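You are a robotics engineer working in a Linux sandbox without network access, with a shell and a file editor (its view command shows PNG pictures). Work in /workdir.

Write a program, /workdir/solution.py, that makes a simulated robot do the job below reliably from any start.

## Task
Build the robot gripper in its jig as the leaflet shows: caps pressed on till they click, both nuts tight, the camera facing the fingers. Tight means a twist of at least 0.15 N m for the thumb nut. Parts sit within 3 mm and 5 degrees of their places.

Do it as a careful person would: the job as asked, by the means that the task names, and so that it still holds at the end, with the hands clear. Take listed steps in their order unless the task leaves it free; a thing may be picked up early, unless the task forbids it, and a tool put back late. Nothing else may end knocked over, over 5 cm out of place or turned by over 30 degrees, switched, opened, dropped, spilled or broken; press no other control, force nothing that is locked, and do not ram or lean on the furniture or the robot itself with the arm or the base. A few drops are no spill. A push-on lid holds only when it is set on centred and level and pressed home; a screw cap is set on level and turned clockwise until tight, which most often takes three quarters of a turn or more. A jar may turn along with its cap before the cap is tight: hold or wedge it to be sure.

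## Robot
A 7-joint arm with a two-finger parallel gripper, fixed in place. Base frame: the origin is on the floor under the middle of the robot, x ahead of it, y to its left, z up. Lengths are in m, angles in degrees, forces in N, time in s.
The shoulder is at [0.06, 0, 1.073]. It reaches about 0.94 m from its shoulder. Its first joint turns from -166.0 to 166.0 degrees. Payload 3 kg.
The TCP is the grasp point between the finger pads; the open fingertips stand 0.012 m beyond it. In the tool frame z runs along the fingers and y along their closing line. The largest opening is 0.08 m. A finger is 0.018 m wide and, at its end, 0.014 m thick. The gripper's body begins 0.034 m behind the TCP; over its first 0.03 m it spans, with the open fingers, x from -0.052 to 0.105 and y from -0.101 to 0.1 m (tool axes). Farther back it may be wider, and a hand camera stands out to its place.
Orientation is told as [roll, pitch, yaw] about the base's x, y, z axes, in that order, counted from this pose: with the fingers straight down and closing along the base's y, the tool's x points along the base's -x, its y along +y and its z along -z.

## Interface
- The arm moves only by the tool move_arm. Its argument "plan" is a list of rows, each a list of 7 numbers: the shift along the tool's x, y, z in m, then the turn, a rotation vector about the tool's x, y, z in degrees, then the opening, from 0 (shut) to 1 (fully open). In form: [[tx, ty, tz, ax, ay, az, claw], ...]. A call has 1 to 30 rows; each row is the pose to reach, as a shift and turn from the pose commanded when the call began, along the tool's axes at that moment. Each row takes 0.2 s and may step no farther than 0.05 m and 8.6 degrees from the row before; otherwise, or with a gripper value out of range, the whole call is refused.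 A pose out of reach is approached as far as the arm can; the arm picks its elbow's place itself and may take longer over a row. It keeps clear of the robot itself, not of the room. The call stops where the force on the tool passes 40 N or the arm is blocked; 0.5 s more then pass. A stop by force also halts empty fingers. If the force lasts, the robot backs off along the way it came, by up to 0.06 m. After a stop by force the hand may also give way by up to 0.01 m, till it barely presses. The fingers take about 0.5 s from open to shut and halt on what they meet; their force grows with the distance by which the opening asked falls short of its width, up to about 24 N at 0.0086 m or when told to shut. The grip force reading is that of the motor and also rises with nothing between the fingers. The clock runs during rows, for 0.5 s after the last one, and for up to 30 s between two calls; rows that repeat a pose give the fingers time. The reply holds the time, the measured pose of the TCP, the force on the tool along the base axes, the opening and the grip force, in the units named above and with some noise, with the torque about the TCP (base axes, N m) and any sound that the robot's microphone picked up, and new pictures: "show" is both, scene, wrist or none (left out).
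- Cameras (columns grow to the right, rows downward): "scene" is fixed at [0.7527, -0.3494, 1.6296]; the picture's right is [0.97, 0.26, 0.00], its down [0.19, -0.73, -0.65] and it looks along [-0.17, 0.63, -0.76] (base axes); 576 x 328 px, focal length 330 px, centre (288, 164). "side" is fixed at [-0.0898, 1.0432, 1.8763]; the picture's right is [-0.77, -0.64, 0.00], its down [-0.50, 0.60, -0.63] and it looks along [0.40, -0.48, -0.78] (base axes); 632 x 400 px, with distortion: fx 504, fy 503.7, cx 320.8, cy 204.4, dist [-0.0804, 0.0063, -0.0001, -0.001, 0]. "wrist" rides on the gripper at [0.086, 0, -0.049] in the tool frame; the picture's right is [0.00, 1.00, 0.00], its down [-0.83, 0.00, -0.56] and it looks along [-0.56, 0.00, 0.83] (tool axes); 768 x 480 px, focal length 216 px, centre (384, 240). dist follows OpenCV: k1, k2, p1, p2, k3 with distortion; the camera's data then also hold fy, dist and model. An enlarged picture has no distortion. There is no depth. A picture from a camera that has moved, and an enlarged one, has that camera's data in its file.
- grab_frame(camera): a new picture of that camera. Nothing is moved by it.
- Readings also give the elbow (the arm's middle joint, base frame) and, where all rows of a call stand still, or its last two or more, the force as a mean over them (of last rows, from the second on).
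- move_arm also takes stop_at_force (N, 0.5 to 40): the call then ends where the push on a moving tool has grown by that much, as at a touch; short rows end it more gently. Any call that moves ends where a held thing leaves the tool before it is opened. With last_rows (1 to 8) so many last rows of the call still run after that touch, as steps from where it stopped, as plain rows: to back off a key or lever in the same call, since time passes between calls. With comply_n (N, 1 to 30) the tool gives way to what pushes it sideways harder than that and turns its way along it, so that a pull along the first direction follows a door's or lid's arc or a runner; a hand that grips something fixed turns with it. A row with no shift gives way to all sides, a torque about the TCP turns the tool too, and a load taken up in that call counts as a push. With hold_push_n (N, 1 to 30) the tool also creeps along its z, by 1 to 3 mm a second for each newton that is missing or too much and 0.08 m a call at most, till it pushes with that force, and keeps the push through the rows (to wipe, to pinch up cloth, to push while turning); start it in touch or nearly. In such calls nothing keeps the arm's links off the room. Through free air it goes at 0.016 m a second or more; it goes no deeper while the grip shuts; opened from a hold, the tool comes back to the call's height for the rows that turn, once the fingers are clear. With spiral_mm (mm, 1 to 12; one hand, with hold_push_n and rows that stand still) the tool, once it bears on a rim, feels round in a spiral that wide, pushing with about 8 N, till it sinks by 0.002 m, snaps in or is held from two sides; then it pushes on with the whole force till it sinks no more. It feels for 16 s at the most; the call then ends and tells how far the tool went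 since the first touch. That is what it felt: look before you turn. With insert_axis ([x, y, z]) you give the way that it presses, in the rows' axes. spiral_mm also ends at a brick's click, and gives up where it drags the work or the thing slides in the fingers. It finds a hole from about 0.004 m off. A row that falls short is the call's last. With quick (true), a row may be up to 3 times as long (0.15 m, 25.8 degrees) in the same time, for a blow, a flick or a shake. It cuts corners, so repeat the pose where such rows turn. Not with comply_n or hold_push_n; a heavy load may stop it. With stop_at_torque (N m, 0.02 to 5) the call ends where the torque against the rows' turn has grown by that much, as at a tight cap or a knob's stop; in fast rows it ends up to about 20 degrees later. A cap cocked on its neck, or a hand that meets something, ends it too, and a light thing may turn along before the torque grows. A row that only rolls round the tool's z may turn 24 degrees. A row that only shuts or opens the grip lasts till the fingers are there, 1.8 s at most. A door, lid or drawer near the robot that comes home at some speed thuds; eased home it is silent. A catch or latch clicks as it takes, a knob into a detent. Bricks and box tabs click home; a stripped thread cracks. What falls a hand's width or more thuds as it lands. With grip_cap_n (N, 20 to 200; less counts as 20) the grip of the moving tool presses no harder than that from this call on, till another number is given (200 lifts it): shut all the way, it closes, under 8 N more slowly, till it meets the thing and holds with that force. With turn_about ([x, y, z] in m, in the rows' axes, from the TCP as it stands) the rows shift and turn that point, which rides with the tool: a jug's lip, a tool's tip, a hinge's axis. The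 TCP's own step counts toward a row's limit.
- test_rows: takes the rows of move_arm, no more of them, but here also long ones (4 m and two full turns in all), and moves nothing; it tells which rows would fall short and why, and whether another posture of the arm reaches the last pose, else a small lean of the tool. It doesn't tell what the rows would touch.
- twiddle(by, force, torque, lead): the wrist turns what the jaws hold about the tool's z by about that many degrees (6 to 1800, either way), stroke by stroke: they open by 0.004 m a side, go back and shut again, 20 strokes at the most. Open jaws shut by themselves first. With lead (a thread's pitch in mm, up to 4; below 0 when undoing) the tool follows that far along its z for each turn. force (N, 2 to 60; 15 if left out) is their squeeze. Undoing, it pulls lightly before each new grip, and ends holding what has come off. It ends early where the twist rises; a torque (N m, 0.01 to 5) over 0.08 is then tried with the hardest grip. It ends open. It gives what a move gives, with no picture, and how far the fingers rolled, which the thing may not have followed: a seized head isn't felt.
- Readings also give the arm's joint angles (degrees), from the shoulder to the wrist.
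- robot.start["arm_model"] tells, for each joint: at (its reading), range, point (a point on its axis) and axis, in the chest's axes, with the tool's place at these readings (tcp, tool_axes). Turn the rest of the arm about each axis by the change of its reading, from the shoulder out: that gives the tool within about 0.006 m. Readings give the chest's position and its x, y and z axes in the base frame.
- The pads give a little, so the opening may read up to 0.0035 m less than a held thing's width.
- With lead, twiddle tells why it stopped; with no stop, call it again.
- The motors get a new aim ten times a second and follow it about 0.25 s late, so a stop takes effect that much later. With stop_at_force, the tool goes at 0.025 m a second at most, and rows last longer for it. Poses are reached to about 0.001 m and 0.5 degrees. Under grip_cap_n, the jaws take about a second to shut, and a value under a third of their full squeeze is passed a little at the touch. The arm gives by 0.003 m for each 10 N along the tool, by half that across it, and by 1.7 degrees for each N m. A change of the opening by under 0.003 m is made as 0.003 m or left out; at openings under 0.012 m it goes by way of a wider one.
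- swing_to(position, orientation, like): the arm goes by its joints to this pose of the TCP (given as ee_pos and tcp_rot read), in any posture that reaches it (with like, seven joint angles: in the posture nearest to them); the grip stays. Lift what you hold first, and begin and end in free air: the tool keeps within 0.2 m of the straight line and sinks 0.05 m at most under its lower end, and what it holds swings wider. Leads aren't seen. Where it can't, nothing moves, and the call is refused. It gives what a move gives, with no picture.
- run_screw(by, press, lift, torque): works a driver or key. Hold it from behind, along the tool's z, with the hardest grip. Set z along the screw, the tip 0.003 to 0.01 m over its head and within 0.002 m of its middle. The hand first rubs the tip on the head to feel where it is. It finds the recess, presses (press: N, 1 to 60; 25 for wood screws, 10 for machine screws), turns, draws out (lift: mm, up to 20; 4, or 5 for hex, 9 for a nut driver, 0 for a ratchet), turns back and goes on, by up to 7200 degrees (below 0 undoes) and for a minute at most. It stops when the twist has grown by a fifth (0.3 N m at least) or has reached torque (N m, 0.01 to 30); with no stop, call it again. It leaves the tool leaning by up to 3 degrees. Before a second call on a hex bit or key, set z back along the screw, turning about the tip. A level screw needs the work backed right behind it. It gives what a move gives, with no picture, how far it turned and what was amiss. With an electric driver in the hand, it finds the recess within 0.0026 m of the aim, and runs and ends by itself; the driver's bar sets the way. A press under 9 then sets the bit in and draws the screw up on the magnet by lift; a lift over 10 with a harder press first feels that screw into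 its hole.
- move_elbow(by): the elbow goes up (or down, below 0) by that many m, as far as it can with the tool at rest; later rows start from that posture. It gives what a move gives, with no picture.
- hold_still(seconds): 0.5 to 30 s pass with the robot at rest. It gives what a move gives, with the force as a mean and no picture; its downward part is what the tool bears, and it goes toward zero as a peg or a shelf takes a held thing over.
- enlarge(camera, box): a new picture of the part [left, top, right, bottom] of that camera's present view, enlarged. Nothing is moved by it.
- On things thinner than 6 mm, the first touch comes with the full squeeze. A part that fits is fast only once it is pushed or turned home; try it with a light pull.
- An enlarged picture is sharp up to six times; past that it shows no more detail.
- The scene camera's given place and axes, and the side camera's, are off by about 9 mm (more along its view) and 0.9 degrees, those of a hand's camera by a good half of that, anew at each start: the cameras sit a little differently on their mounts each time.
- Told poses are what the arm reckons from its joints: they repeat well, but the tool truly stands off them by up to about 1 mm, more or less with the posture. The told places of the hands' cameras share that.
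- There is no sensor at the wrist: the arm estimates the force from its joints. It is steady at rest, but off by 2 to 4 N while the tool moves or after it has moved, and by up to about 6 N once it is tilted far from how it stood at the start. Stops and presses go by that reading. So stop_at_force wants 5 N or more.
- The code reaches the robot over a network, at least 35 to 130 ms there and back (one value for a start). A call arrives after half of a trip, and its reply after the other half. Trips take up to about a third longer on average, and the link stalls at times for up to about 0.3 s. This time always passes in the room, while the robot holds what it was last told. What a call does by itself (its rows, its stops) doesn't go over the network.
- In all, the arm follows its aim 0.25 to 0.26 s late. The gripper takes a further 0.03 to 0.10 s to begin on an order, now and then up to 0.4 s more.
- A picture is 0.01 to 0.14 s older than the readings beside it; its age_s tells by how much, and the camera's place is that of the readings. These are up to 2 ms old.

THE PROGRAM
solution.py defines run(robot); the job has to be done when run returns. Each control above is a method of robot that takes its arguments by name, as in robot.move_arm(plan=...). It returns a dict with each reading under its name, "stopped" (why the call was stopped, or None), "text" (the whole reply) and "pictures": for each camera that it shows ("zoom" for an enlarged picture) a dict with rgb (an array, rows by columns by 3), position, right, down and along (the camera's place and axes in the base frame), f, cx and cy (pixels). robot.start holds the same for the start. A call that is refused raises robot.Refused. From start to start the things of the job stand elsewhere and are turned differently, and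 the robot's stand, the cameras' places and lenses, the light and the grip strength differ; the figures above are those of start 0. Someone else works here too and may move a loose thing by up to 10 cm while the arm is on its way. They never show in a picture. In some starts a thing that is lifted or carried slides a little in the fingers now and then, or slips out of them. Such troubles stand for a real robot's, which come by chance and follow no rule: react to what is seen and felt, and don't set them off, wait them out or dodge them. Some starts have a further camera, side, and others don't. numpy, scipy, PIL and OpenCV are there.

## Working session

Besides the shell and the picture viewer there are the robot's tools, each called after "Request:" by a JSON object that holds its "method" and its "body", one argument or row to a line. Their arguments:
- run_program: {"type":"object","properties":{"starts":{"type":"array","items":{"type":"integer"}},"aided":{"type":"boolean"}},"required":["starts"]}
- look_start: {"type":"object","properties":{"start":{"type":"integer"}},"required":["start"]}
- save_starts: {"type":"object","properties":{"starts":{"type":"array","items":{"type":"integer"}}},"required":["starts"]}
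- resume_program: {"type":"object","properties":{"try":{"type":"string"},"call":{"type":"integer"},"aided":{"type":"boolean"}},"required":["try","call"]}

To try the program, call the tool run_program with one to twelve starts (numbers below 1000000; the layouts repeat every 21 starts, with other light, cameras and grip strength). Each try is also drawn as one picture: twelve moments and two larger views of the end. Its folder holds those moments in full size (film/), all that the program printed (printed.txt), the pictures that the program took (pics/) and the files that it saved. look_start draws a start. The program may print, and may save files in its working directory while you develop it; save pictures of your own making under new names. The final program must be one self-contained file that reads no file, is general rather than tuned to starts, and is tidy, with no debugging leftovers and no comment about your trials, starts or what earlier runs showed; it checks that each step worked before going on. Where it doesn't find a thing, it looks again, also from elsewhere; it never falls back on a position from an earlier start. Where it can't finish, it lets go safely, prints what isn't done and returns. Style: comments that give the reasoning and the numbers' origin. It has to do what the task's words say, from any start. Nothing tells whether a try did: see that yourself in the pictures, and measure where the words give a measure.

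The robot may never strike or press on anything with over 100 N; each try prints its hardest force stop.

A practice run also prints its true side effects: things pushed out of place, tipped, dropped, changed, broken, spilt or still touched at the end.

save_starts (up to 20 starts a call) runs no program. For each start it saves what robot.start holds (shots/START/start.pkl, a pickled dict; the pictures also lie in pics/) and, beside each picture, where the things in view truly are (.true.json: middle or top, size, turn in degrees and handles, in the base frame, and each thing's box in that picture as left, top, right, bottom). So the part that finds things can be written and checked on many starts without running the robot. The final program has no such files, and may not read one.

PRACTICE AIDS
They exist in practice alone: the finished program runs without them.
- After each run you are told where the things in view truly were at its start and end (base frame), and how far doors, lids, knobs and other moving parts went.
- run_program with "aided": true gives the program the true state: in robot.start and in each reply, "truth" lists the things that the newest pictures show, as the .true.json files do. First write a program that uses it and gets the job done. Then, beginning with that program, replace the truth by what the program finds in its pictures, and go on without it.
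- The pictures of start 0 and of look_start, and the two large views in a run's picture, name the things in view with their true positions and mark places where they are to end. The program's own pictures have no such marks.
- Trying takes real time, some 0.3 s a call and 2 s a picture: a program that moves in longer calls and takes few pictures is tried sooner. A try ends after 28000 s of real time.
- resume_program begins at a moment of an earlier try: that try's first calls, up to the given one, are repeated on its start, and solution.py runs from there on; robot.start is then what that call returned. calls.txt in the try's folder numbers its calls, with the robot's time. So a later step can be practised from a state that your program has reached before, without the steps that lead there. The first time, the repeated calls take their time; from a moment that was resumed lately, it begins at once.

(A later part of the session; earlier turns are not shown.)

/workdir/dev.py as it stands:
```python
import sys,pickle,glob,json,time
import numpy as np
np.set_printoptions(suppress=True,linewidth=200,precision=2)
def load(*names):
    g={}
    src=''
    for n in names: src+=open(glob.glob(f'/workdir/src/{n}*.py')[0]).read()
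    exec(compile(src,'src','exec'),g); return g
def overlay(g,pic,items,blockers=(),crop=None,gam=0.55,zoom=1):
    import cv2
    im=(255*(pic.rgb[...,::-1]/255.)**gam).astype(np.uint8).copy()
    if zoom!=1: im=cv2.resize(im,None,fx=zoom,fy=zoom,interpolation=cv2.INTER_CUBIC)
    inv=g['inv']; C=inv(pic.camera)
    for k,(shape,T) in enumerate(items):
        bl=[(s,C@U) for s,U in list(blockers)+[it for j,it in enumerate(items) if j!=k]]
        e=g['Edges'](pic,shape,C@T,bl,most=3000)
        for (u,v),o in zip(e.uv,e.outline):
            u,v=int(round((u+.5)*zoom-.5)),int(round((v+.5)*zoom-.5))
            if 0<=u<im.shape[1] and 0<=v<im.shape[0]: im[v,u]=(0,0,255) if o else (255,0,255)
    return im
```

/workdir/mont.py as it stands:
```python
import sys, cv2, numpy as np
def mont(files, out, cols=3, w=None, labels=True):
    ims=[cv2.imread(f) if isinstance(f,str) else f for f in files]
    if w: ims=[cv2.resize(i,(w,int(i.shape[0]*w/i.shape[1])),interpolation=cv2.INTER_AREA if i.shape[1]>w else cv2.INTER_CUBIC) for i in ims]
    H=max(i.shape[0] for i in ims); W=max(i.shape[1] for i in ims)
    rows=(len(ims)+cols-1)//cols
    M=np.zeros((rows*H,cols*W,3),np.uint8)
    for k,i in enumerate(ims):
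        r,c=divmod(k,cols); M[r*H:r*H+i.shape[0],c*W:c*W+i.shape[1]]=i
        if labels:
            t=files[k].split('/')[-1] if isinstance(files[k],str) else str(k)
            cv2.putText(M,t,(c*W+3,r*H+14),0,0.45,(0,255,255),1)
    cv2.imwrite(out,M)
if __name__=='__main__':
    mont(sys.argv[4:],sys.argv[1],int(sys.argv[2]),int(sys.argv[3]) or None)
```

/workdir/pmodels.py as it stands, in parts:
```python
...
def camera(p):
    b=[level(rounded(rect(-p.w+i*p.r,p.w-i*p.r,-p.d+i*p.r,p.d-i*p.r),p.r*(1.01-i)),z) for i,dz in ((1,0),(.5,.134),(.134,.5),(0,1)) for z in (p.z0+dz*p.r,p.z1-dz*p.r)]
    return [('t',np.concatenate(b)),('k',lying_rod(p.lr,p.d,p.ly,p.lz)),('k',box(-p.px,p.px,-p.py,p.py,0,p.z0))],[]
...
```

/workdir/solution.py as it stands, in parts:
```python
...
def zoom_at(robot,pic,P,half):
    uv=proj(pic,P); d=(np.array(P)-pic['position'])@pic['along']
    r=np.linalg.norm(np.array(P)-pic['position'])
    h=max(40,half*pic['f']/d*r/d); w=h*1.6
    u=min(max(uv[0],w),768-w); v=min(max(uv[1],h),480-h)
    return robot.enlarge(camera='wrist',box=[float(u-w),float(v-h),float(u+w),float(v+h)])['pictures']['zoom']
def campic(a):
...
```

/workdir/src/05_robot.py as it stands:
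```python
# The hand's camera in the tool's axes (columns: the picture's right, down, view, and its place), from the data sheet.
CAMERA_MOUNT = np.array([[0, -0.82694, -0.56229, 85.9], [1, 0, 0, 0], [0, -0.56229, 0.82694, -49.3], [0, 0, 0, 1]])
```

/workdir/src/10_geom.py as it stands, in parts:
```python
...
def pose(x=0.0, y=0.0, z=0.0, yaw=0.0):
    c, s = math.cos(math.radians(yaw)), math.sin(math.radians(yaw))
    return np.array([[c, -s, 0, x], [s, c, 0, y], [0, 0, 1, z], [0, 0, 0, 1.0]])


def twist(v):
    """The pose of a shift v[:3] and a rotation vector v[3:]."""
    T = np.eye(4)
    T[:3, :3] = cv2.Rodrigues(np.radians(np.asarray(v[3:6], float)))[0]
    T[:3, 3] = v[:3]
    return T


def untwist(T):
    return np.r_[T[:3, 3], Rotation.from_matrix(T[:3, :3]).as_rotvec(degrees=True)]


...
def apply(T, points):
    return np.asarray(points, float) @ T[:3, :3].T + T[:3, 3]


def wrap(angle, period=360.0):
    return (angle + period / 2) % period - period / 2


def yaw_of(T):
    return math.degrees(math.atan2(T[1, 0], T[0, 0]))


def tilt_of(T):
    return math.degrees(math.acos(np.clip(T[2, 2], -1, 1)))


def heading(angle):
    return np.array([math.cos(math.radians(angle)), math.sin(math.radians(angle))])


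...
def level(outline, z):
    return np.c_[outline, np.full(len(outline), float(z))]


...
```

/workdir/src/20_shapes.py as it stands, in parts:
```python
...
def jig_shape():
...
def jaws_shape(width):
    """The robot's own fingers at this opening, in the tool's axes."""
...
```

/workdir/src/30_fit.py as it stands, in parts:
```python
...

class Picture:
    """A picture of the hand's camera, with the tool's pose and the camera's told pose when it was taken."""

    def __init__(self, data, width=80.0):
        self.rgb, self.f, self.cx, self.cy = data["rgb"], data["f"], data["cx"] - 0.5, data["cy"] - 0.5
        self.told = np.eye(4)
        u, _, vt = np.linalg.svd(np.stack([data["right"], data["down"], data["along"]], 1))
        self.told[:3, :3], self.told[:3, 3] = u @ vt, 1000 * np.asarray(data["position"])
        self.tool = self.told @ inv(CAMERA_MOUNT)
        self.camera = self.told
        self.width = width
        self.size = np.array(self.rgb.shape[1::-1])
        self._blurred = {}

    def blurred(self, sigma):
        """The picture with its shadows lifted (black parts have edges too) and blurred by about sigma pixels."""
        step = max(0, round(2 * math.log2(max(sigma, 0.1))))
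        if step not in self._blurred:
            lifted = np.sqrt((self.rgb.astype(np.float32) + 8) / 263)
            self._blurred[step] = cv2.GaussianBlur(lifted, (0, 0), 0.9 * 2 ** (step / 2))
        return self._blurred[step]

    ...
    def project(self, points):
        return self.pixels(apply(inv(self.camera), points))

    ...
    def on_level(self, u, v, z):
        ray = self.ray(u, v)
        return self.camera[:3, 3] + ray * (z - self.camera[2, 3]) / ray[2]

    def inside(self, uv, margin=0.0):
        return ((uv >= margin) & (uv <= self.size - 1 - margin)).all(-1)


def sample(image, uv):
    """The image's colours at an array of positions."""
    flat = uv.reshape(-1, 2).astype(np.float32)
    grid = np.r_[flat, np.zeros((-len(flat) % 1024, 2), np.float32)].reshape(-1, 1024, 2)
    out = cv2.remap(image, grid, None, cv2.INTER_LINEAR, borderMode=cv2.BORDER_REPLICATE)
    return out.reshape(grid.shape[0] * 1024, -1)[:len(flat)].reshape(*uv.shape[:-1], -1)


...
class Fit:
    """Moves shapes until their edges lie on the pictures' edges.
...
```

View /workdir/v/a.png

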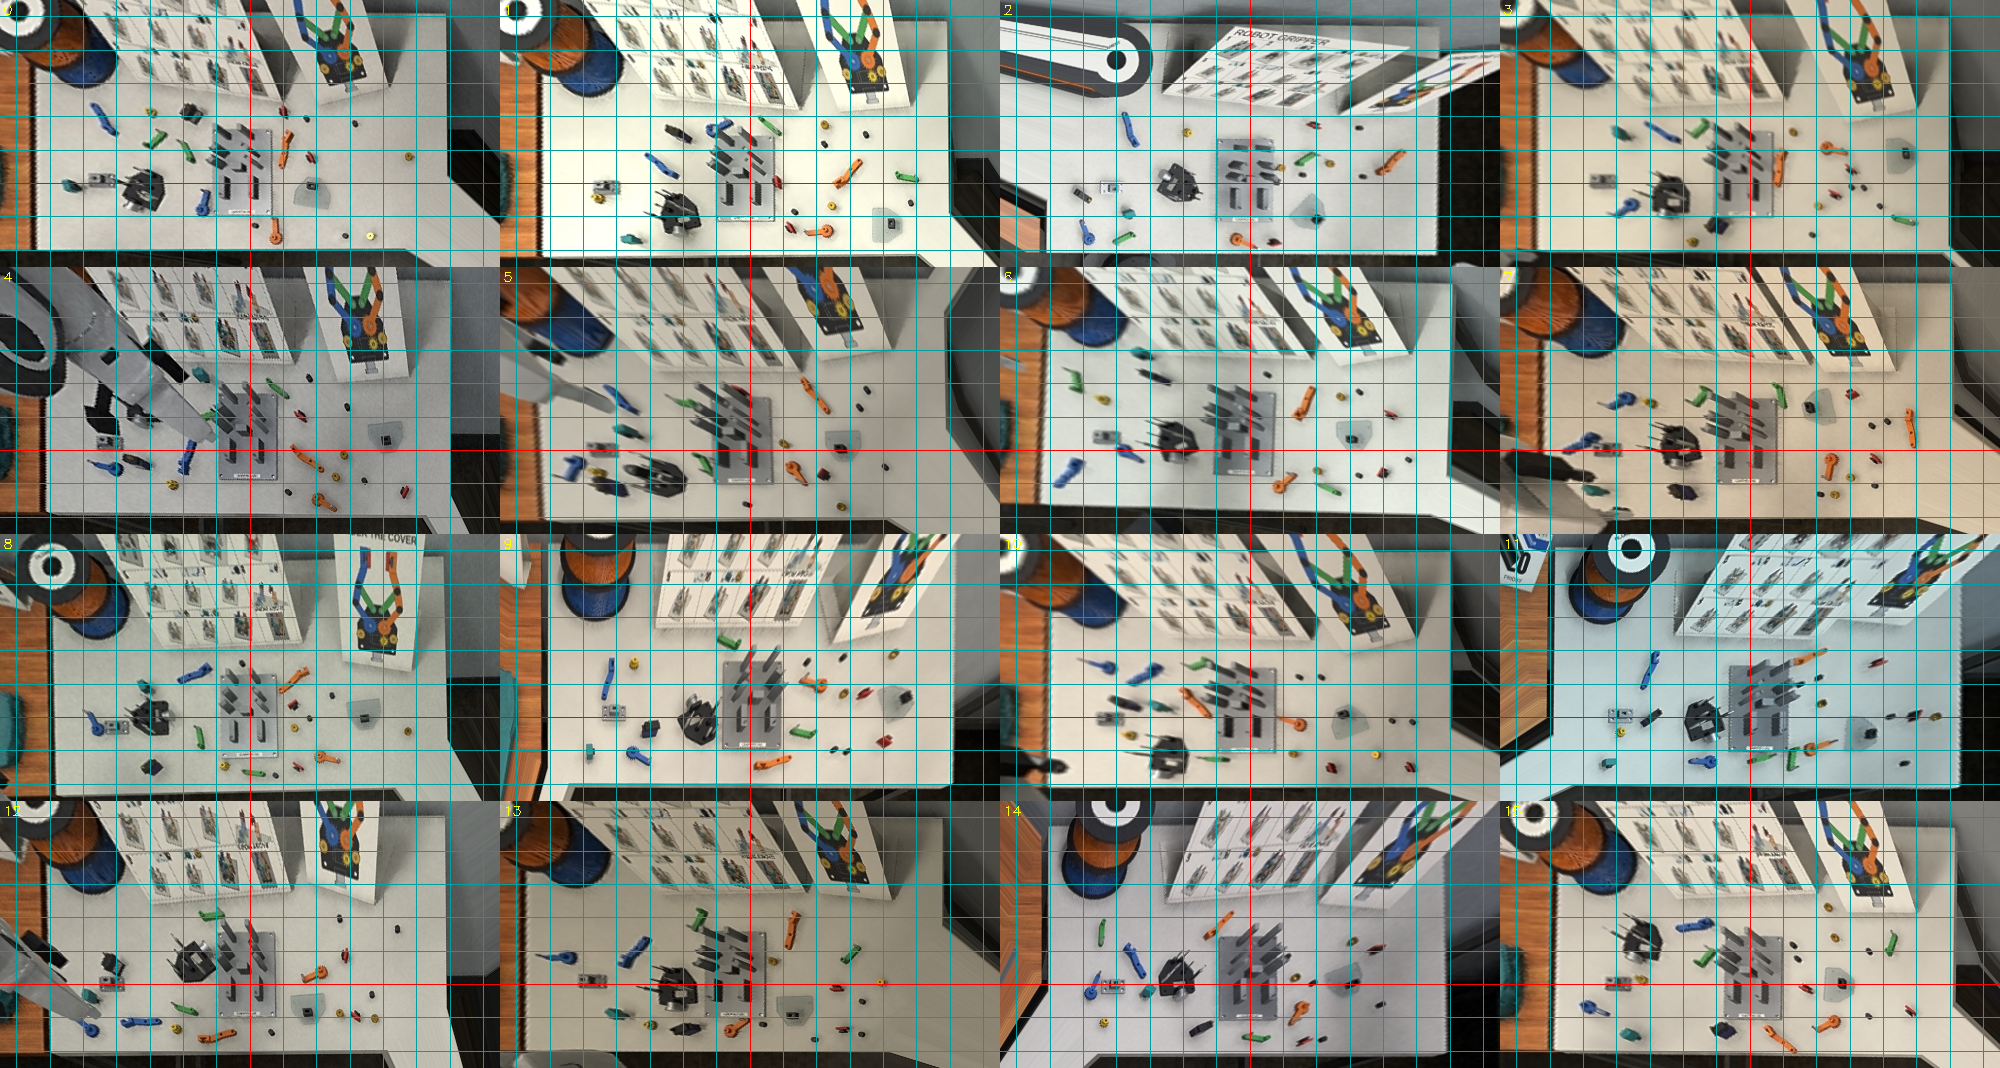

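```bash
cd /workdir; python - <<'EOF'
import pickle,numpy as np
st=pickle.load(open('shots/3/start.pkl','rb'))
for k,v in st.items():
    if k!='pictures': print(k,repr(v)[:900])
print({k:(v if k!='rgb' else v.shape) for k,v in st['pictures']['wrist'].items()})
EOF
cat runs/006_start0/solution.py | tail -45; head -c 1500 runs/006_start0/printed.txt; head -20 runs/005_start0/calls.txt
```

```text
stopped None
text 'clock: 0.0\nee_pos: [0.0671, 0.4456, 1.0193]\ntcp_rot: [0.0, 0.0, -0.1]\nwrist_force: [0.0, 0.0, 0.0]\nmoment: [0.0, 0.0, 0.0]\nwidth: 0.08\nfinger_force: 0.1\njoint angles: [64.8, -14.9, 23.8, 141.9, 7.6, 52.1, 83.3]\nelbow: [0.026, 0.007, 1.3979]\nchest position: [0.0001, 0.0001, 1.073]\nchest axes: [[1.0, -0.0002, 0.0], [0.0002, 1.0, 0.0], [0.0, 0.0, 1.0]]'
clock 0.0
ee_pos [0.0671, 0.4456, 1.0193]
tcp_rot [0.0, 0.0, -0.1]
wrist_force [0.0, 0.0, 0.0]
moment [0.0, 0.0, 0.0]
width 0.08
finger_force 0.1
joint angles [64.8, -14.9, 23.8, 141.9, 7.6, 52.1, 83.3]
elbow [0.026, 0.007, 1.3979]
chest position [0.0001, 0.0001, 1.073]
chest axes [[1.0, -0.0002, 0.0], [0.0002, 1.0, 0.0], [0.0, 0.0, 1.0]]
arm_model {'at': [64.84, -14.91, 23.82, 141.87, 7.6, 52.09, 83.31], 'range': [[-164.0, 164.0], [-99.0, 99.0], [-164.0, 164.0], [6.0, 174.0], [-164.0, 164.0], [-33.0, 179.0], [-209.0, 119.0]], 'point': [[0.06, 0.0, 0.0], [0.06, 0.0, 0.0], [0.0254, -0.0736, 0.3054], [0.0263, 0.0066, 0.3248], [0.0569, 0.3586, 0.1532], [0.0569, 0.3586, 0.1532], [0.0672, 0.4459, 0.0462]], 'axis': [[0.0, 0.0, 1.0], [-0.9051, 0.4252, 0.0], [-0.1094, -0.2329, 0.9663], [-0.9939, 0.0357, -0.1039], [0.0924, 0.7833, -0.6148], [-0.9931, 0.1175, 0.0003], [-0.0004, -0.0005, -1.0]], 'slides': [False, False, False, False, False, False, False], 'tcp': [0.0671, 0.4458, -0.0538], 'tool_axes': [[-1.0, 0.001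, 0.0004], [0.001, 1.0, -0.0005], [-0.0004, -0.0005, -1.0]]}
{'position': array([-0.019 ,  0.4458,  1.0684]), 'right': array([6.e-04, 1.e+00, 4.e-04]), 'down': array([ 8.269e-01, -8.000e-04,  5.622e-01]), 'along': array([ 0.5622, -0.    , -0.8269]), 'f': 216.3, 'cx': 384.0, 'cy': 240.0, 'age_s': 0.045, 'rgb': (480, 768, 3)}
        else: s.p,s.R=p,R
        return s.last
def ray(pic,u,v):
    return np.array(pic['along'])+np.array(pic['right'])*(u-pic['cx'])/pic['f']+np.array(pic['down'])*(v-pic['cy'])/pic['f']
def onz(pic,u,v,z):
    d=ray(pic,u,v); return pic['position']+d*(z-pic['position'][2])/d[2]
def proj(pic,P):
    d=np.array(P)-pic['position']; z=d@pic['along']
    return np.stack([pic['cx']+pic['f']*(d@pic['right'])/z,pic['cy']+pic['f']*(d@pic['down'])/z],-1)
CAM=np.array([0.086,0,-0.049])
def zoom_at(robot,pic,P,half):
    uv=proj(pic,P); d=(np.array(P)-pic['position'])@pic['along']
    r=np.linalg.norm(np.array(P)-pic['position'])
    h=max(40,half*pic['f']/d*r/d); w=h*1.6
    u=min(max(uv[0],w),768-w); v=min(max(uv[1],h),480-h)
    return robot.enlarge(camera='wrist',box=[float(u-w),float(v-h),float(u+w),float(v+h)])['pictures']['zoom']
def campic(a):
    R=rpy2R(a.last['tcp_rot']); s,c=np.sin(np.radians(34.1)),np.cos(np.radians(34.1))
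    return dict(position=np.array(a.last['ee_pos'])+R@CAM,right=R@[0,1,0],down=R@[-c,0,-s],along=R@[-s,0,c],f=216.3,cx=384,cy=240)
def run(robot):
    np.set_printoptions(suppress=True,linewidth=200,precision=2)
    a=Arm(robot)
    a.go([0.6,0.3,1.0],down(0)); a.go([0.55,0.35,0.9],down(45),hold=3)
    R=down(45); p0=np.array([0.55,0.35,0.9]); cmd=np.zeros(3)
    def st(r): return np.r_[R.T@(np.array(r['ee_pos'])-p0)*1e3,np.array(r['tcp_rot'])-[0,0,45]]
    def mv(rows,**k):
        nonlocal cmd
        r=robot.move_arm(plan=[[*(float(x)/1e3 for x in (np.array(q)-cmd)),0,0,0,1] for q in rows],**k); cmd=np.array(rows[-1],float); return st(r)-np.r_[cmd,0,0,0]
    print('init',st(a.last))
    for ax in (0,1):
        print('stairs',ax)
        for k in [1,2,3,4,5,6,7,8,9,10,9,8,7,6,5,4]:
            q=np.zeros(3); q[ax]=.25*k; e=mv([q]); print(q[ax],e[:3]+q,e[3:])
    rng=np.random.default_rng(0)
    for name in ('plain','hold','dither','down','slow'):
        E=[]
        for k in range(8):
            q=rng.uniform(-3,3,3); 
            if name=='plain': e=mv([q])
            if name=='hold': e=mv([q]*12)
            if name=='dither': e=mv([q+[A*np.cos(j*1.57),A*np.sin(j*1.57),0] for j,A in enumerate(np.linspace(2.5,0,13))])
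            if name=='down': e=mv([q-[0,0,12],q-[0,0,12],q-[0,0,8],q-[0,0,4],q])
            if name=='slow': e=mv([q-[0,0,d] for d in (12,12,8,4,0)],stop_at_force=8)
            E.append(e)
        E=np.array(E); print(name,E.mean(0),E.std(0)); print(E[:,:3].T)
init [ 0.    0.42 -0.8  -0.2   0.   -0.1 ]
stairs 0
0.25 [ 0.    0.42 -0.8 ] [-0.2  0.  -0.1]
0.5 [ 0.    0.42 -0.8 ] [-0.2  0.  -0.1]
0.75 [ 0.    0.42 -0.8 ] [-0.2  0.  -0.1]
1.0 [ 0.    0.42 -0.8 ] [-0.2  0.  -0.1]
1.25 [ 1.34 -0.21 -0.4 ] [-0.2  0.  -0.1]
1.5 [ 1.27 -0.14 -0.4 ] [-0.2  0.  -0.1]
1.75 [ 1.27 -0.14 -0.4 ] [-0.2  0.  -0.1]
2.0 [ 1.27 -0.14 -0.4 ] [-0.2  0.  -0.1]
2.25 [ 1.27 -0.14 -0.4 ] [-0.2  0.  -0.1]
2.5 [ 1.27 -0.14 -0.4 ] [-0.2  0.  -0.1]
2.25 [ 1.27 -0.14 -0.4 ] [-0.2  0.  -0.1]
2.0 [ 1.27 -0.14 -0.4 ] [-0.2  0.  -0.1]
1.75 [ 1.27 -0.14 -0.4 ] [-0.2  0.  -0.1]
1.5 [ 1.27 -0.14 -0.4 ] [-0.2  0.  -0.1]
1.25 [ 1.27 -0.14 -0.4 ] [-0.2  0.  -0.1]
1.0 [ 1.27 -0.14 -0.4 ] [-0.2  0.  -0.1]
stairs 1
0.25 [ 0.    0.42 -0.8 ] [-0.2  0.  -0.1]
0.5 [ 0.07  0.35 -0.7 ] [-0.2  0.  -0.1]
0.75 [ 0.07  0.35 -0.7 ] [-0.2  0.  -0.1]
1.0 [ 0.07  0.35 -0.7 ] [-0.2  0.  -0.1]
1.25 [-0.28  1.41 -0.8 ] [-0.2  0.  -0.1]
1.5 [-0.21  1.34 -0.7 ] [-0.2  0.  -0.1]
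1.75 [-0.21  1.34 -0.7 ] [-0.2  0.  -0.1]
2.0 [-0.21  1.34 -0.7 ] [-0.2  0.  -0.1]
2.25 [-0.21  1.34 -0.7 ] [-0.2  0.  -0.1]
2.5 [ 0.    1.98 -1.  ] [-0.2  0.  -0.1]
2.25 [ 0.14  1.98 -1.  ] [-0.2  0.  -0.1]
2.0 [ 0.07  2.05 -1.  ] [-0.2  0.  -0.1]
1.75 [ 0.07  2.05 -1.  ] [-0.2  0.  -0.1]
1.5 [ 0.07  2.05 -1.  ] [-0.2  0.  -0.1]
1.25 [-0.57  0.57 -0.6 ] [-0.2  0.  -0.1]
1.0 [-0.57  0.71 -0.5 ] [-0.2  0.  -0.1]
plain [-0.15 -0.03 -0.46 -0.24  0.04 -0.1 ] [0.32 0.3  0.34 0.05 0.05 0.  ]
[[ 0.1  -0.42  0.14  0.29  0.12 -0.1 3.4 s move_arm
2 6.6 s move_arm
3 6.7 s enlarge
4 8.8 s move_arm
5 8.9 s enlarge
6 9.0 s enlarge
7 11.0 s move_arm
8 11.1 s enlarge
9 13.1 s move_arm
10 13.4 s enlarge
11 13.5 s enlarge
12 15.5 s move_arm
13 15.6 s enlarge
14 17.4 s move_arm
15 17.5 s enlarge
16 19.1 s move_arm
17 19.2 s enlarge
18 22.4 s move_arm
19 22.5 s enlarge
20 25.3 s move_arm
```

```bash
cd /workdir; tail -22 runs/006_start0/printed.txt; sed -n '/^def run/,$p' runs/007_start0/solution.py; head -60 runs/007_start0/printed.txt | cut -c1-200
```

```text
1.25 [-0.57  0.57 -0.6 ] [-0.2  0.  -0.1]
1.0 [-0.57  0.71 -0.5 ] [-0.2  0.  -0.1]
plain [-0.15 -0.03 -0.46 -0.24  0.04 -0.1 ] [0.32 0.3  0.34 0.05 0.05 0.  ]
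[[ 0.1  -0.42  0.14  0.29  0.12 -0.46 -0.42 -0.57]
 [ 0.04  0.17  0.25 -0.13  0.11  0.23 -0.74 -0.18]
 [-0.25 -0.68 -0.36 -0.02 -0.48 -0.15 -0.57 -1.18]]
hold [-0.62 -0.18 -0.87 -0.2   0.   -0.1 ] [0.28 0.29 0.2  0.   0.   0.  ]
[[-0.27 -0.91 -0.21 -0.98 -0.83 -0.49 -0.85 -0.43]
 [-0.43  0.3  -0.25 -0.36 -0.57  0.07 -0.3   0.15]
 [-0.88 -0.5  -0.91 -0.96 -1.1  -0.63 -1.15 -0.84]]
dither [-0.29 -0.06 -0.75 -0.2   0.   -0.1 ] [0.18 0.31 0.23 0.   0.   0.  ]
[[-0.47 -0.27 -0.5  -0.15 -0.49  0.01 -0.11 -0.32]
 [-0.58  0.29 -0.09 -0.15  0.18 -0.42  0.39 -0.07]
 [-0.82 -0.65 -0.6  -0.61 -0.54 -1.23 -0.99 -0.56]]
down [-0.44 -0.16 -0.65 -0.2   0.07 -0.1 ] [0.26 0.16 0.19 0.   0.04 0.  ]
[[-0.63 -0.75 -0.15 -0.69 -0.55  0.02 -0.3  -0.48]
 [-0.04 -0.08 -0.04 -0.32 -0.2  -0.16  0.02 -0.48]
 [-0.8  -0.57 -0.95 -0.71 -0.37 -0.77 -0.39 -0.64]]
slow [-0.56 -0.33 -0.45 -0.2   0.06 -0.1 ] [0.18 0.13 0.15 0.   0.05 0.  ]
[[-0.51 -0.52 -0.47 -0.52 -0.85 -0.28 -0.49 -0.86]
 [-0.5  -0.3  -0.21 -0.08 -0.33 -0.47 -0.43 -0.28]
 [-0.74 -0.39 -0.4  -0.29 -0.29 -0.4  -0.47 -0.6 ]]
def run(robot):
    a=Arm(robot); out={}
    def go(p,R=None,**k):
        r=a.go(p,R,**k); a.sync(); return r
    go([0.5,0.3,1.0],down(0))
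    X=[0.76,0.04]
    for yaw,pitch,roll,z0 in [(0,-12,0,.765),(0,-20,0,.775),(0,-30,0,.79),(180,-20,0,.765),(180,-30,0,.765),(180,-40,0,.77),(180,-50,0,.78),(180,-60,0,.79),(90,-20,0,.775),(90,-35,0,.795)]:
        R=Rot.from_euler('y',pitch,degrees=True).as_matrix()@down(yaw)
        if abs(R2rpy(a.R)[2]-yaw)%360>100 and yaw==180 and pitch==-20: go(X+[0.9],down(90))
        go(X+[0.88],R,claw=0.25); go(X+[z0],R,hold=2)
        r=a.go(X+[0.735],stop_at_force=5,step=0.002); a.sync()
        print(yaw,pitch,round(r['ee_pos'][2]*1e3-735,1),r['tcp_rot'],r['wrist_force'],r['moment'])
        go(X+[0.88])
STOP stopped in row 12: the force on the tool changed by as much as was asked; the commanded pose now lies on the row's line, as far along as the tool got
0 -12 13.3 [0.0, -12.1, -0.3] [-0.9, 0.0, 1.1] [0.07, -0.03, 0.11]
STOP stopped in row 15: the force on the tool changed by as much as was asked; the commanded pose now lies on the row's line, as far along as the tool got
0 -20 14.0 [-0.2, -19.9, 0.2] [-2.0, -0.1, 1.0] [0.08, -0.13, -0.3]
STOP stopped in row 23: the force on the tool changed by as much as was asked; the commanded pose now lies on the row's line, as far along as the tool got
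0 -30 14.6 [0.0, -30.1, 0.1] [-1.7, 1.3, 1.0] [0.03, -0.04, 0.07]
STOP stopped in row 11: the force on the tool changed by as much as was asked; the commanded pose now lies on the row's line, as far along as the tool got
180 -20 13.9 [-0.2, 19.8, 179.5] [-0.3, -0.5, 1.5] [0.08, 0.11, 0.13]
STOP stopped in row 11: the force on the tool changed by as much as was asked; the commanded pose now lies on the row's line, as far along as the tool got
180 -30 14.6 [0.0, 29.9, -179.9] [-2.8, 0.6, 2.6] [0.02, -0.01, 0.07]
STOP stopped in row 13: the force on the tool changed by as much as was asked; the commanded pose now lies on the row's line, as far along as the tool got
180 -40 14.7 [0.0, 40.1, 179.9] [-2.0, 1.3, 0.4] [0.0, -0.27, -0.09]
STOP stopped in row 19: the force on the tool changed by as much as was asked; the commanded pose now lies on the row's line, as far along as the tool got
180 -50 14.1 [0.1, 50.1, -179.5] [-1.3, 1.8, 1.1] [-0.07, 0.13, -0.25]
180 -60 54.4 [-0.6, 59.9, 179.3] [-2.4, 1.6, 0.1] [-0.08, -0.1, -0.22]
STOP stopped in row 13: the force on the tool changed by as much as was asked; the commanded pose now lies on the row's line, as far along as the tool got
90 -20 19.5 [-20.2, 0.0, 90.3] [-1.6, 0.5, 1.9] [0.07, 0.12, -0.04]
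Traceback (most recent call last):
  File "solution.py", line 51, in run
    r=a.go(X+[0.735],stop_at_force=5,step=0.002); a.sync()
  File "solution.py", line 20, in go
    s.last=s.r.move_arm(plan=[[float(x) for x in r] for r in rows],**kw)
           ~~~~~~~~~~~~^^^^^^^^^^^^^^^^^^^^^^^^^^^^^^^^^^^^^^^^^^^^^^^^^
Refused: the rows must be a list of 1 to 30 entries
```

```bash
cd /workdir; rm src/05_robot.py; python - <<'EOF'
s=open('src/30_fit.py').read()
old=s[s.index('class Picture:'):s.index('    def blurred')]
new='''class Picture:
    """A picture of the hand's camera, with the tool's pose, the camera's pose and the jaws' opening at that moment."""

    def __init__(self, data, tool, mount, width):
        self.rgb, self.f, self.cx, self.cy = data["rgb"], data["f"], data["cx"] - 0.5, data["cy"] - 0.5
        self.tool, self.camera, self.width = tool, tool @ mount, width
        self.size = np.array(self.rgb.shape[1::-1])
        self._blurred = {}

'''
open('src/30_fit.py','w').write(s.replace(old,new))
EOF
cat > src/40_arm.py <<'EOF'
# ---------------------------------------------------------------- the arm and its camera

DOWN = np.diag([-1.0, 1, -1, 1])             # fingers straight down, the camera on the -x side
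SHOULDER = np.array([60.0, 0, 1073])
TIP = 11.8                                   # from the TCP to the fingertips, found by touching the table


def tool_pose(x, y, z, yaw, pitch=0.0):
    """With a positive pitch the camera's side of the hand is raised."""
    return pose(x, y, z, yaw) @ twist([0, 0, 0, 0, pitch, 0]) @ DOWN


def shifted(T, x=0.0, y=0.0, z=0.0):
    return pose(x, y, z) @ T


def azimuth(point):
    return math.degrees(math.atan2(point[1] - SHOULDER[1], point[0] - SHOULDER[0]))


def unpack(T):
    """A tool pose as place, lean (a level rotation vector) and yaw counted from the way out from the shoulder.

    The last joint has its dead sector near -135 degrees, so the yaw runs from there and no blend crosses it.
    """
    axis = np.cross([0, 0, 1], -T[:3, 2])
    lean = axis / max(np.linalg.norm(axis), 1e-9) * tilt_of(T @ DOWN)
    yaw = yaw_of(twist([0, 0, 0, *-lean]) @ T @ DOWN) - azimuth(T[:3, 3])
    return np.r_[T[:3, 3], lean[:2], wrap(yaw - 45) + 45]


def pack(v):
    return twist([*v[:5], 0]) @ pose(yaw=v[5] + azimuth(v)) @ DOWN


def between(A, B, step=44.0, turn=7.5):
    """The poses on the way from A to B, spaced to stay under the limits for a row."""
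    a, b = unpack(A), unpack(B)
    angle = np.linalg.norm(b[3:5] - a[3:5]) + abs(b[5] + azimuth(b) - a[5] - azimuth(a))
    n = max(1, math.ceil(np.linalg.norm(b[:3] - a[:3]) / step), math.ceil(angle / turn))
    yaws = np.linspace(a[5] + azimuth(a), b[5] + azimuth(b), n + 1)
    return [pack([*v[:5], yaw - azimuth(v)]) for v, yaw in zip(np.linspace(a, b, n + 1), yaws)][1:]


def told_pose(data):
    T = np.eye(4)
    u, _, vt = np.linalg.svd(np.stack([data["right"], data["down"], data["along"]], 1))
    T[:3, :3], T[:3, 3] = u @ vt, 1000 * np.asarray(data["position"])
    return T


class Arm:
    """Moves the tool to poses in the base frame and takes pictures with the hand's camera."""

    def __init__(self, robot):
        self.robot = robot
        self.note(robot.start)
        self.opening = self.width
        self.lens = robot.start["pictures"]["wrist"]
        self.told_mount = inv(self.T) @ told_pose(self.lens)
        self.mount = self.told_mount

    def note(self, reply):
        self.reply, self.stopped = reply, reply.get("stopped")
        self.T = np.eye(4)
        self.T[:3, :3] = Rotation.from_euler("xyz", reply["tcp_rot"], degrees=True).as_matrix() @ DOWN[:3, :3]
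        self.T[:3, 3] = 1000 * np.asarray(reply["ee_pos"])
        self.width, self.force = 1000 * reply["width"], np.array(reply["wrist_force"])

    def rows(self, poses):
        steps = [untwist(inv(self.T) @ T) for T in poses]
        return [[float(v) for v in (*(s[:3] / 1000), *s[3:], self.opening / 80)] for s in steps]

    def follow(self, poses, **options):
        """Rows count from the measured pose, which takes out the arm's standing error. False if stopped."""
        for first in range(0, len(poses), 22):       # 22 rows turn by less than half a turn
            self.note(self.robot.move_arm(plan=self.rows(poses[first:first + 22]), **options))
            if self.stopped:
                return False
        return True

    def go(self, T, step=44.0, **options):
        return self.follow(between(self.T, T, step), **options)

    def grip(self, opening):
        self.opening = float(np.clip(opening, 0, 80))
        self.follow([self.T])

    def look(self, points=None):
        """A picture that is enlarged as far as it can be with all these points in it."""
        whole = Picture(self.lens, self.T, self.mount, self.width)
        low, high = np.zeros(2), whole.size
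        if points is not None:
            uv = np.clip(whole.project(points), low, high)
            low, high = uv.min(0), uv.max(0)
        half = whole.size / 2 * np.clip(((high - low) / whole.size).max(), 1 / 6, 1)    # sharp up to six times
        middle = np.clip((low + high) / 2, half, whole.size - half)
        reply = self.robot.enlarge(camera="wrist", box=[float(v) for v in (*(middle - half), *(middle + half))])
        self.last_look = reply
        return Picture(reply["pictures"]["zoom"], self.T, self.mount, self.width)


EOF
cat > src/50_find.py <<'EOF'
# ---------------------------------------------------------------- finding things

JIG = jig_shape()


def find_jig(picture, table):
    """The jig's pose in a picture from above, or None. Rectangles of its plate's size are tried in turn."""
    step, half = 2.0, 300
    centre = picture.on_level(picture.cx, 0.7 * picture.cy, table)[:2]
    (x0, y0, _), (x1, y1, top) = JIG.solids[0].min(0), JIG.solids[0].max(0)
    w, h = round((x1 - x0) / 2 / step), round((y1 - y0) / 2 / step)
    axis = (np.arange(2 * half) - half) * step
    uv = picture.project(level(np.stack(np.meshgrid(axis, axis), -1).reshape(-1, 2) + centre, table + top))
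    plan = np.c_[sample(picture.blurred(1), uv).mean(1), picture.inside(uv)].reshape(2 * half, -1, 2)
    guesses = []
    for yaw in range(0, 180, 3):
        turned = cv2.warpAffine(plan, cv2.getRotationMatrix2D((half, half), yaw, 1), plan.shape[:2])
        slopes = np.array([cv2.Sobel(turned[..., 0], -1, *order) for order in ((1, 0), (0, 1))])
        slopes *= turned[..., 1] / (np.hypot(*slopes) + 0.04)
        long, short = (np.sqrt(cv2.dilate(np.abs(cv2.blur(s * np.abs(s), size)), np.ones((3, 3))))
                       for s, size in zip(slopes, ((1, 2 * h), (2 * w, 1))))
        score = sum(np.roll(long, s * w, 1) + np.roll(short, s * h, 0) for s in (-1, 1))
        for _ in range(4):
            v, u = np.unravel_index(score.argmax(), score.shape)
            guesses.append((score[v, u], pose(*centre, table, yaw) @ pose(axis[u], axis[v])))
            score[max(v - 8, 0):v + 9, max(u - 8, 0):u + 9] = 0
    view, best = inv(picture.camera), (0.6, None)        # the jig itself gets 0.7 or more, other things up to 0.55
    for _, plate in sorted(guesses, key=lambda guess: -guess[0])[:20]:
        for flip in (0, 180):
            T = plate @ pose(yaw=flip) @ pose(0, -(y0 + y1) / 2)
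            fit = Fit([(picture, JIG, lambda x: view @ T @ twist(x), ())], [8, 8, 10, 0.5, 0.5, 4], (6, 4, 2.5, 1.5))
            if fit.support > best[0] and fit.count > 200:
                best = fit.support, T @ twist(fit.x)
    return best[1]


EOF
cat > build.sh <<'EOF'
#!/bin/bash
# build.sh [extra files] -> solution.py
cd /workdir; cat src/[0-8]*.py "$@" > solution.py; python -m pyflakes solution.py 2>/dev/null; python -c "import ast;ast.parse(open('solution.py').read())"; wc -l solution.py
EOF
chmod +x build.sh
mkdir -p probes; cat > probes/scan.py <<'EOF'
def run(robot):
    import pickle
    np.set_printoptions(suppress=True,linewidth=200,precision=2)
    arm=Arm(robot); out={'start':robot.start,'mount':arm.told_mount}
    def rec(name,pts=None):
        p=arm.look(pts); out.setdefault(name,[]).append((arm.last_look['pictures']['zoom'],arm.T,arm.width)); return p
    table=735.0
    scene=told_pose(robot.start['pictures']['scene'])
    aim=scene[:3,3]+scene[:3,2]*(table-scene[2,3])/scene[2,2]
    az=azimuth(aim); r=np.linalg.norm(aim[:2]-SHOULDER[:2])
    arm.go(shifted(arm.T,z=max(0,table+300-arm.T[2,3])))
    arm.go(tool_pose(*(SHOULDER[:2]+heading(az)*(r+10)),table+300,az,15))
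    p=rec('lookout'); print({k:v for k,v in arm.last_look.items() if k!='pictures'})
    J=find_jig(p,table); print('jig',J[:3,3],yaw_of(J)); J=pose(*J[:2,3],table,yaw_of(J)); out['jig']=J
    az=azimuth(J[:3,3]); c=apply(J,[0,20,0])
    for yaw in (-75,15,105):
        arm.go(tool_pose(*(c[:2]+heading(az+yaw)*25),table+135,az+yaw))
        rec('cal',apply(J,JIG.corners))
    rec('jaws',apply(arm.T,box(-12,12,-62,62,-15,14)))
    for x in (-420,-140,140,420):
        c=apply(J,[x,10,0]); az=azimuth(c); yaw=yaw_of(J)+90
        p=c[:2]+heading(yaw)*70; d=p-SHOULDER[:2]; p=SHOULDER[:2]+d*min(1,680/np.linalg.norm(d))
        arm.go(tool_pose(*p,table+290,yaw,18))
        print(arm.stopped, arm.reply['joint angles'])
        for y0,y1 in ((-205,60),(0,265)):
            rec('scan',apply(J,box(x-190,x+190,y0,y1,0,1)))
    arm.go(tool_pose(*apply(J,[0,-100,0])[:2],table+250,yaw_of(J)+90,-20))
    rec('boards')
    pickle.dump(out,open('data.pkl','wb'))
EOF
./build.sh probes/scan.py
```

```text
626 solution.py
```

Request:
{"method": "run_program", "body": {
  "starts": [0]
}}

```text
start 0: the program ran to its end; ended at 27 s after 24 calls; force stops 0; side effects: none; picture: runs/008_start0/film.png
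truly, at the start (base frame, m): gripper frame middle [0.326, 0.527, 0.764], turned -72.0 degrees; servo middle [0.586, 0.575, 0.76], turned 7.0 degrees; pinion middle [0.504, 0.673, 0.744], turned -120.0 degrees; gear link middle [0.423, 0.38, 0.748], turned 31.0 degrees; guide link middle [0.457, 0.607, 0.748], turned -2.0 degrees; finger middle [0.394, 0.757, 0.743], turned -176.0 degrees; finger pad middle [0.734, 0.253, 0.745], turned 159.0 degrees; gear link middle [0.511, 0.177, 0.748], turned 47.0 degrees; guide link middle [0.496, 0.519, 0.748], turned 71.0 degrees; finger middle [0.7, 0.323, 0.743], turned -74.0 degrees; finger pad middle [0.774, 0.402, 0.745], turned 140.0 degrees; cover middle [0.668, 0.181, 0.745], turned -53.0 degrees; wrist camera middle [0.202, 0.664, 0.753], turned -116.0 degrees; pin cap middle [0.481, 0.23, 0.741], turned 2.0 degrees; pin cap middle [0.899, 0.234, 0.741], turned 32.0 degrees; pin cap middle [0.809, 0.344, 0.741], turned 49.0 degrees
truly, at the end (base frame, m): gripper frame middle [0.326, 0.527, 0.764], turned -72.0 degrees; servo middle [0.586, 0.575, 0.76], turned 7.0 degrees; pinion middle [0.504, 0.673, 0.744], turned -120.0 degrees; gear link middle [0.423, 0.38, 0.748], turned 31.0 degrees; guide link middle [0.457, 0.607, 0.748], turned -2.0 degrees; finger middle [0.394, 0.757, 0.743], turned -176.0 degrees; finger pad middle [0.734, 0.253, 0.745], turned 159.0 degrees; gear link middle [0.511, 0.177, 0.748], turned 47.0 degrees; guide link middle [0.496, 0.519, 0.748], turned 71.0 degrees; finger middle [0.7, 0.323, 0.743], turned -74.0 degrees; finger pad middle [0.774, 0.402, 0.745], turned 140.0 degrees; cover middle [0.668, 0.181, 0.745], turned -53.0 degrees; wrist camera middle [0.202, 0.664,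 0.753], turned -116.0 degrees; pin cap middle [0.481, 0.23, 0.741], turned 2.0 degrees; pin cap middle [0.899, 0.234, 0.741], turned 32.0 degrees; pin cap middle [0.809, 0.344, 0.741], turned 49.0 degrees
{'stopped': None, 'text': '1.00 times; it has an f, cx and cy of its own', '1.00 times; it has an f, cx and cy of its own': ''}
jig [543.16 347.58 735.41] -45.284330151782925
None [54.9, 40.4, 21.3, 66.3, -5.2, 91.4, 29.3]
None [38.0, 38.5, 15.7, 68.0, -7.3, 92.6, 7.7]
None [21.3, 39.6, 9.1, 65.2, -10.4, 93.1, -14.8]
None [7.5, 36.2, 4.0, 70.9, -12.3, 87.9, -31.5]
```

```bash
cd /workdir; cat > t4.py <<'EOF'
from dev import *
from mont import mont
g=load('00','10','20','30','40','50'); globals().update(g)
D=pickle.load(open(sys.argv[1]+'/data.pkl','rb'))
M=D['mount']; print(M)
for name in ('lookout','cal','jaws','scan'):
    for d,T,w in D[name]:
        told=told_pose(d); print(name,'%.0f'%d['f'],(told[:3,3]-(T@M)[:3,3]), untwist(inv(T@M)@told)[3:],w)
P=lambda n:[Picture(d,T,M,w) for d,T,w in D[n]]
def calibrate(M,J,views,close):
    jaws=jaws_shape(round(close.width,1))
    def seen(k,p):
        back=inv(p.tool)
        return lambda x: inv(M@twist(x[:6]))@back@pose(*x[10+3*k:13+3*k])@J@pose(*x[6:10])
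    sights=[(p,JIG,seen(k,p),[(jaws,inv(M))]) for k,p in enumerate(views)]
    sights.append((close,jaws,lambda x: inv(M@twist(x[:6])),()))
    spread=[5,5,5,.7,.7,.7,8,8,8,1]+[0.3]*(3*len(views))
    f=Fit(sights,spread,(10,7,5,3,2,1.2,0.7,0.45,0.45))
    return f
t=time.time()
f=calibrate(M,D['jig'],P('cal'),P('jaws')[0]); print(f.x,'\n',f.error,f.support,time.time()-t)
M=M@twist(f.x[:6]); J=D['jig']@pose(*f.x[6:10]); print(M,J[:3,3],yaw_of(J))
ims=[overlay(g,p,[(JIG,J)]) for p in P('lookout')+P('cal')]+[overlay(g,p,[(jaws_shape(80),p.tool)]) for p in P('jaws')]+[p.rgb[...,::-1] for p in P('boards')+P('scan')]
mont(ims,'v/a.png',3,640)
EOF
python t4.py runs/008_start0
```

```text
[[  0.    -0.83  -0.56  85.59]
 [  1.     0.    -0.     0.35]
 [  0.    -0.56   0.83 -49.35]
 [  0.     0.     0.     1.  ]]
lookout 216 [ 0.63 -0.95 -0.12] [ 0.1  -0.1   0.05] 80.0
cal 394 [-0.33 -0.17 -0.1 ] [ 0.04  0.09 -0.05] 80.0
cal 320 [ 0.9  -0.06 -0.15] [0.04 0.01 0.04] 80.0
cal 393 [ 1.35 -0.07  0.15] [ 0.07 -0.02  0.13] 80.0
jaws 433 [ 1.25 -0.17  0.15] [ 0.06 -0.05  0.2 ] 80.0
scan 569 [ 0.11 -0.67 -0.08] [ 0.07  0.09 -0.09] 80.0
scan 728 [ 0.31 -0.77 -0.08] [ 0.08  0.13 -0.14] 80.0
scan 512 [ 0.45 -0.78 -0.1 ] [ 0.06 -0.13  0.01] 80.0
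scan 694 [ 0.35 -0.68 -0.2 ] [ 0.06 -0.18  0.01] 80.0
scan 537 [ 0.04 -1.09 -0.28] [ 0.14 -0.11  0.03] 80.0
scan 710 [-0.06 -0.89 -0.28] [ 0.14 -0.15  0.03] 80.0
scan 641 [ 0.69 -1.39 -0.05] [ 0.13 -0.09  0.08] 80.0
scan 773 [ 0.69 -1.29  0.15] [ 0.15 -0.12  0.1 ] 80.0
[-3.43  2.18  0.93 -0.39  0.33 -0.1   1.65  4.57 -0.34  0.22  0.11 -0.16  0.22  0.13  0.13 -0.03 -0.24  0.03 -0.19] 
 [0.2  0.07 0.09 0.04 0.08 0.07 0.18 0.18 0.19 0.09 0.2  0.2  0.19 0.19 0.19 0.2  0.2  0.2  0.19] 0.8235294117647058 0.2627274990081787
[[  0.01  -0.82  -0.57  83.26]
 [  1.     0.     0.01  -3.08]
 [ -0.    -0.57   0.82 -49.81]
 [  0.     0.     0.     1.  ]] [547.57 349.61 734.66] -45.06696661932005
```

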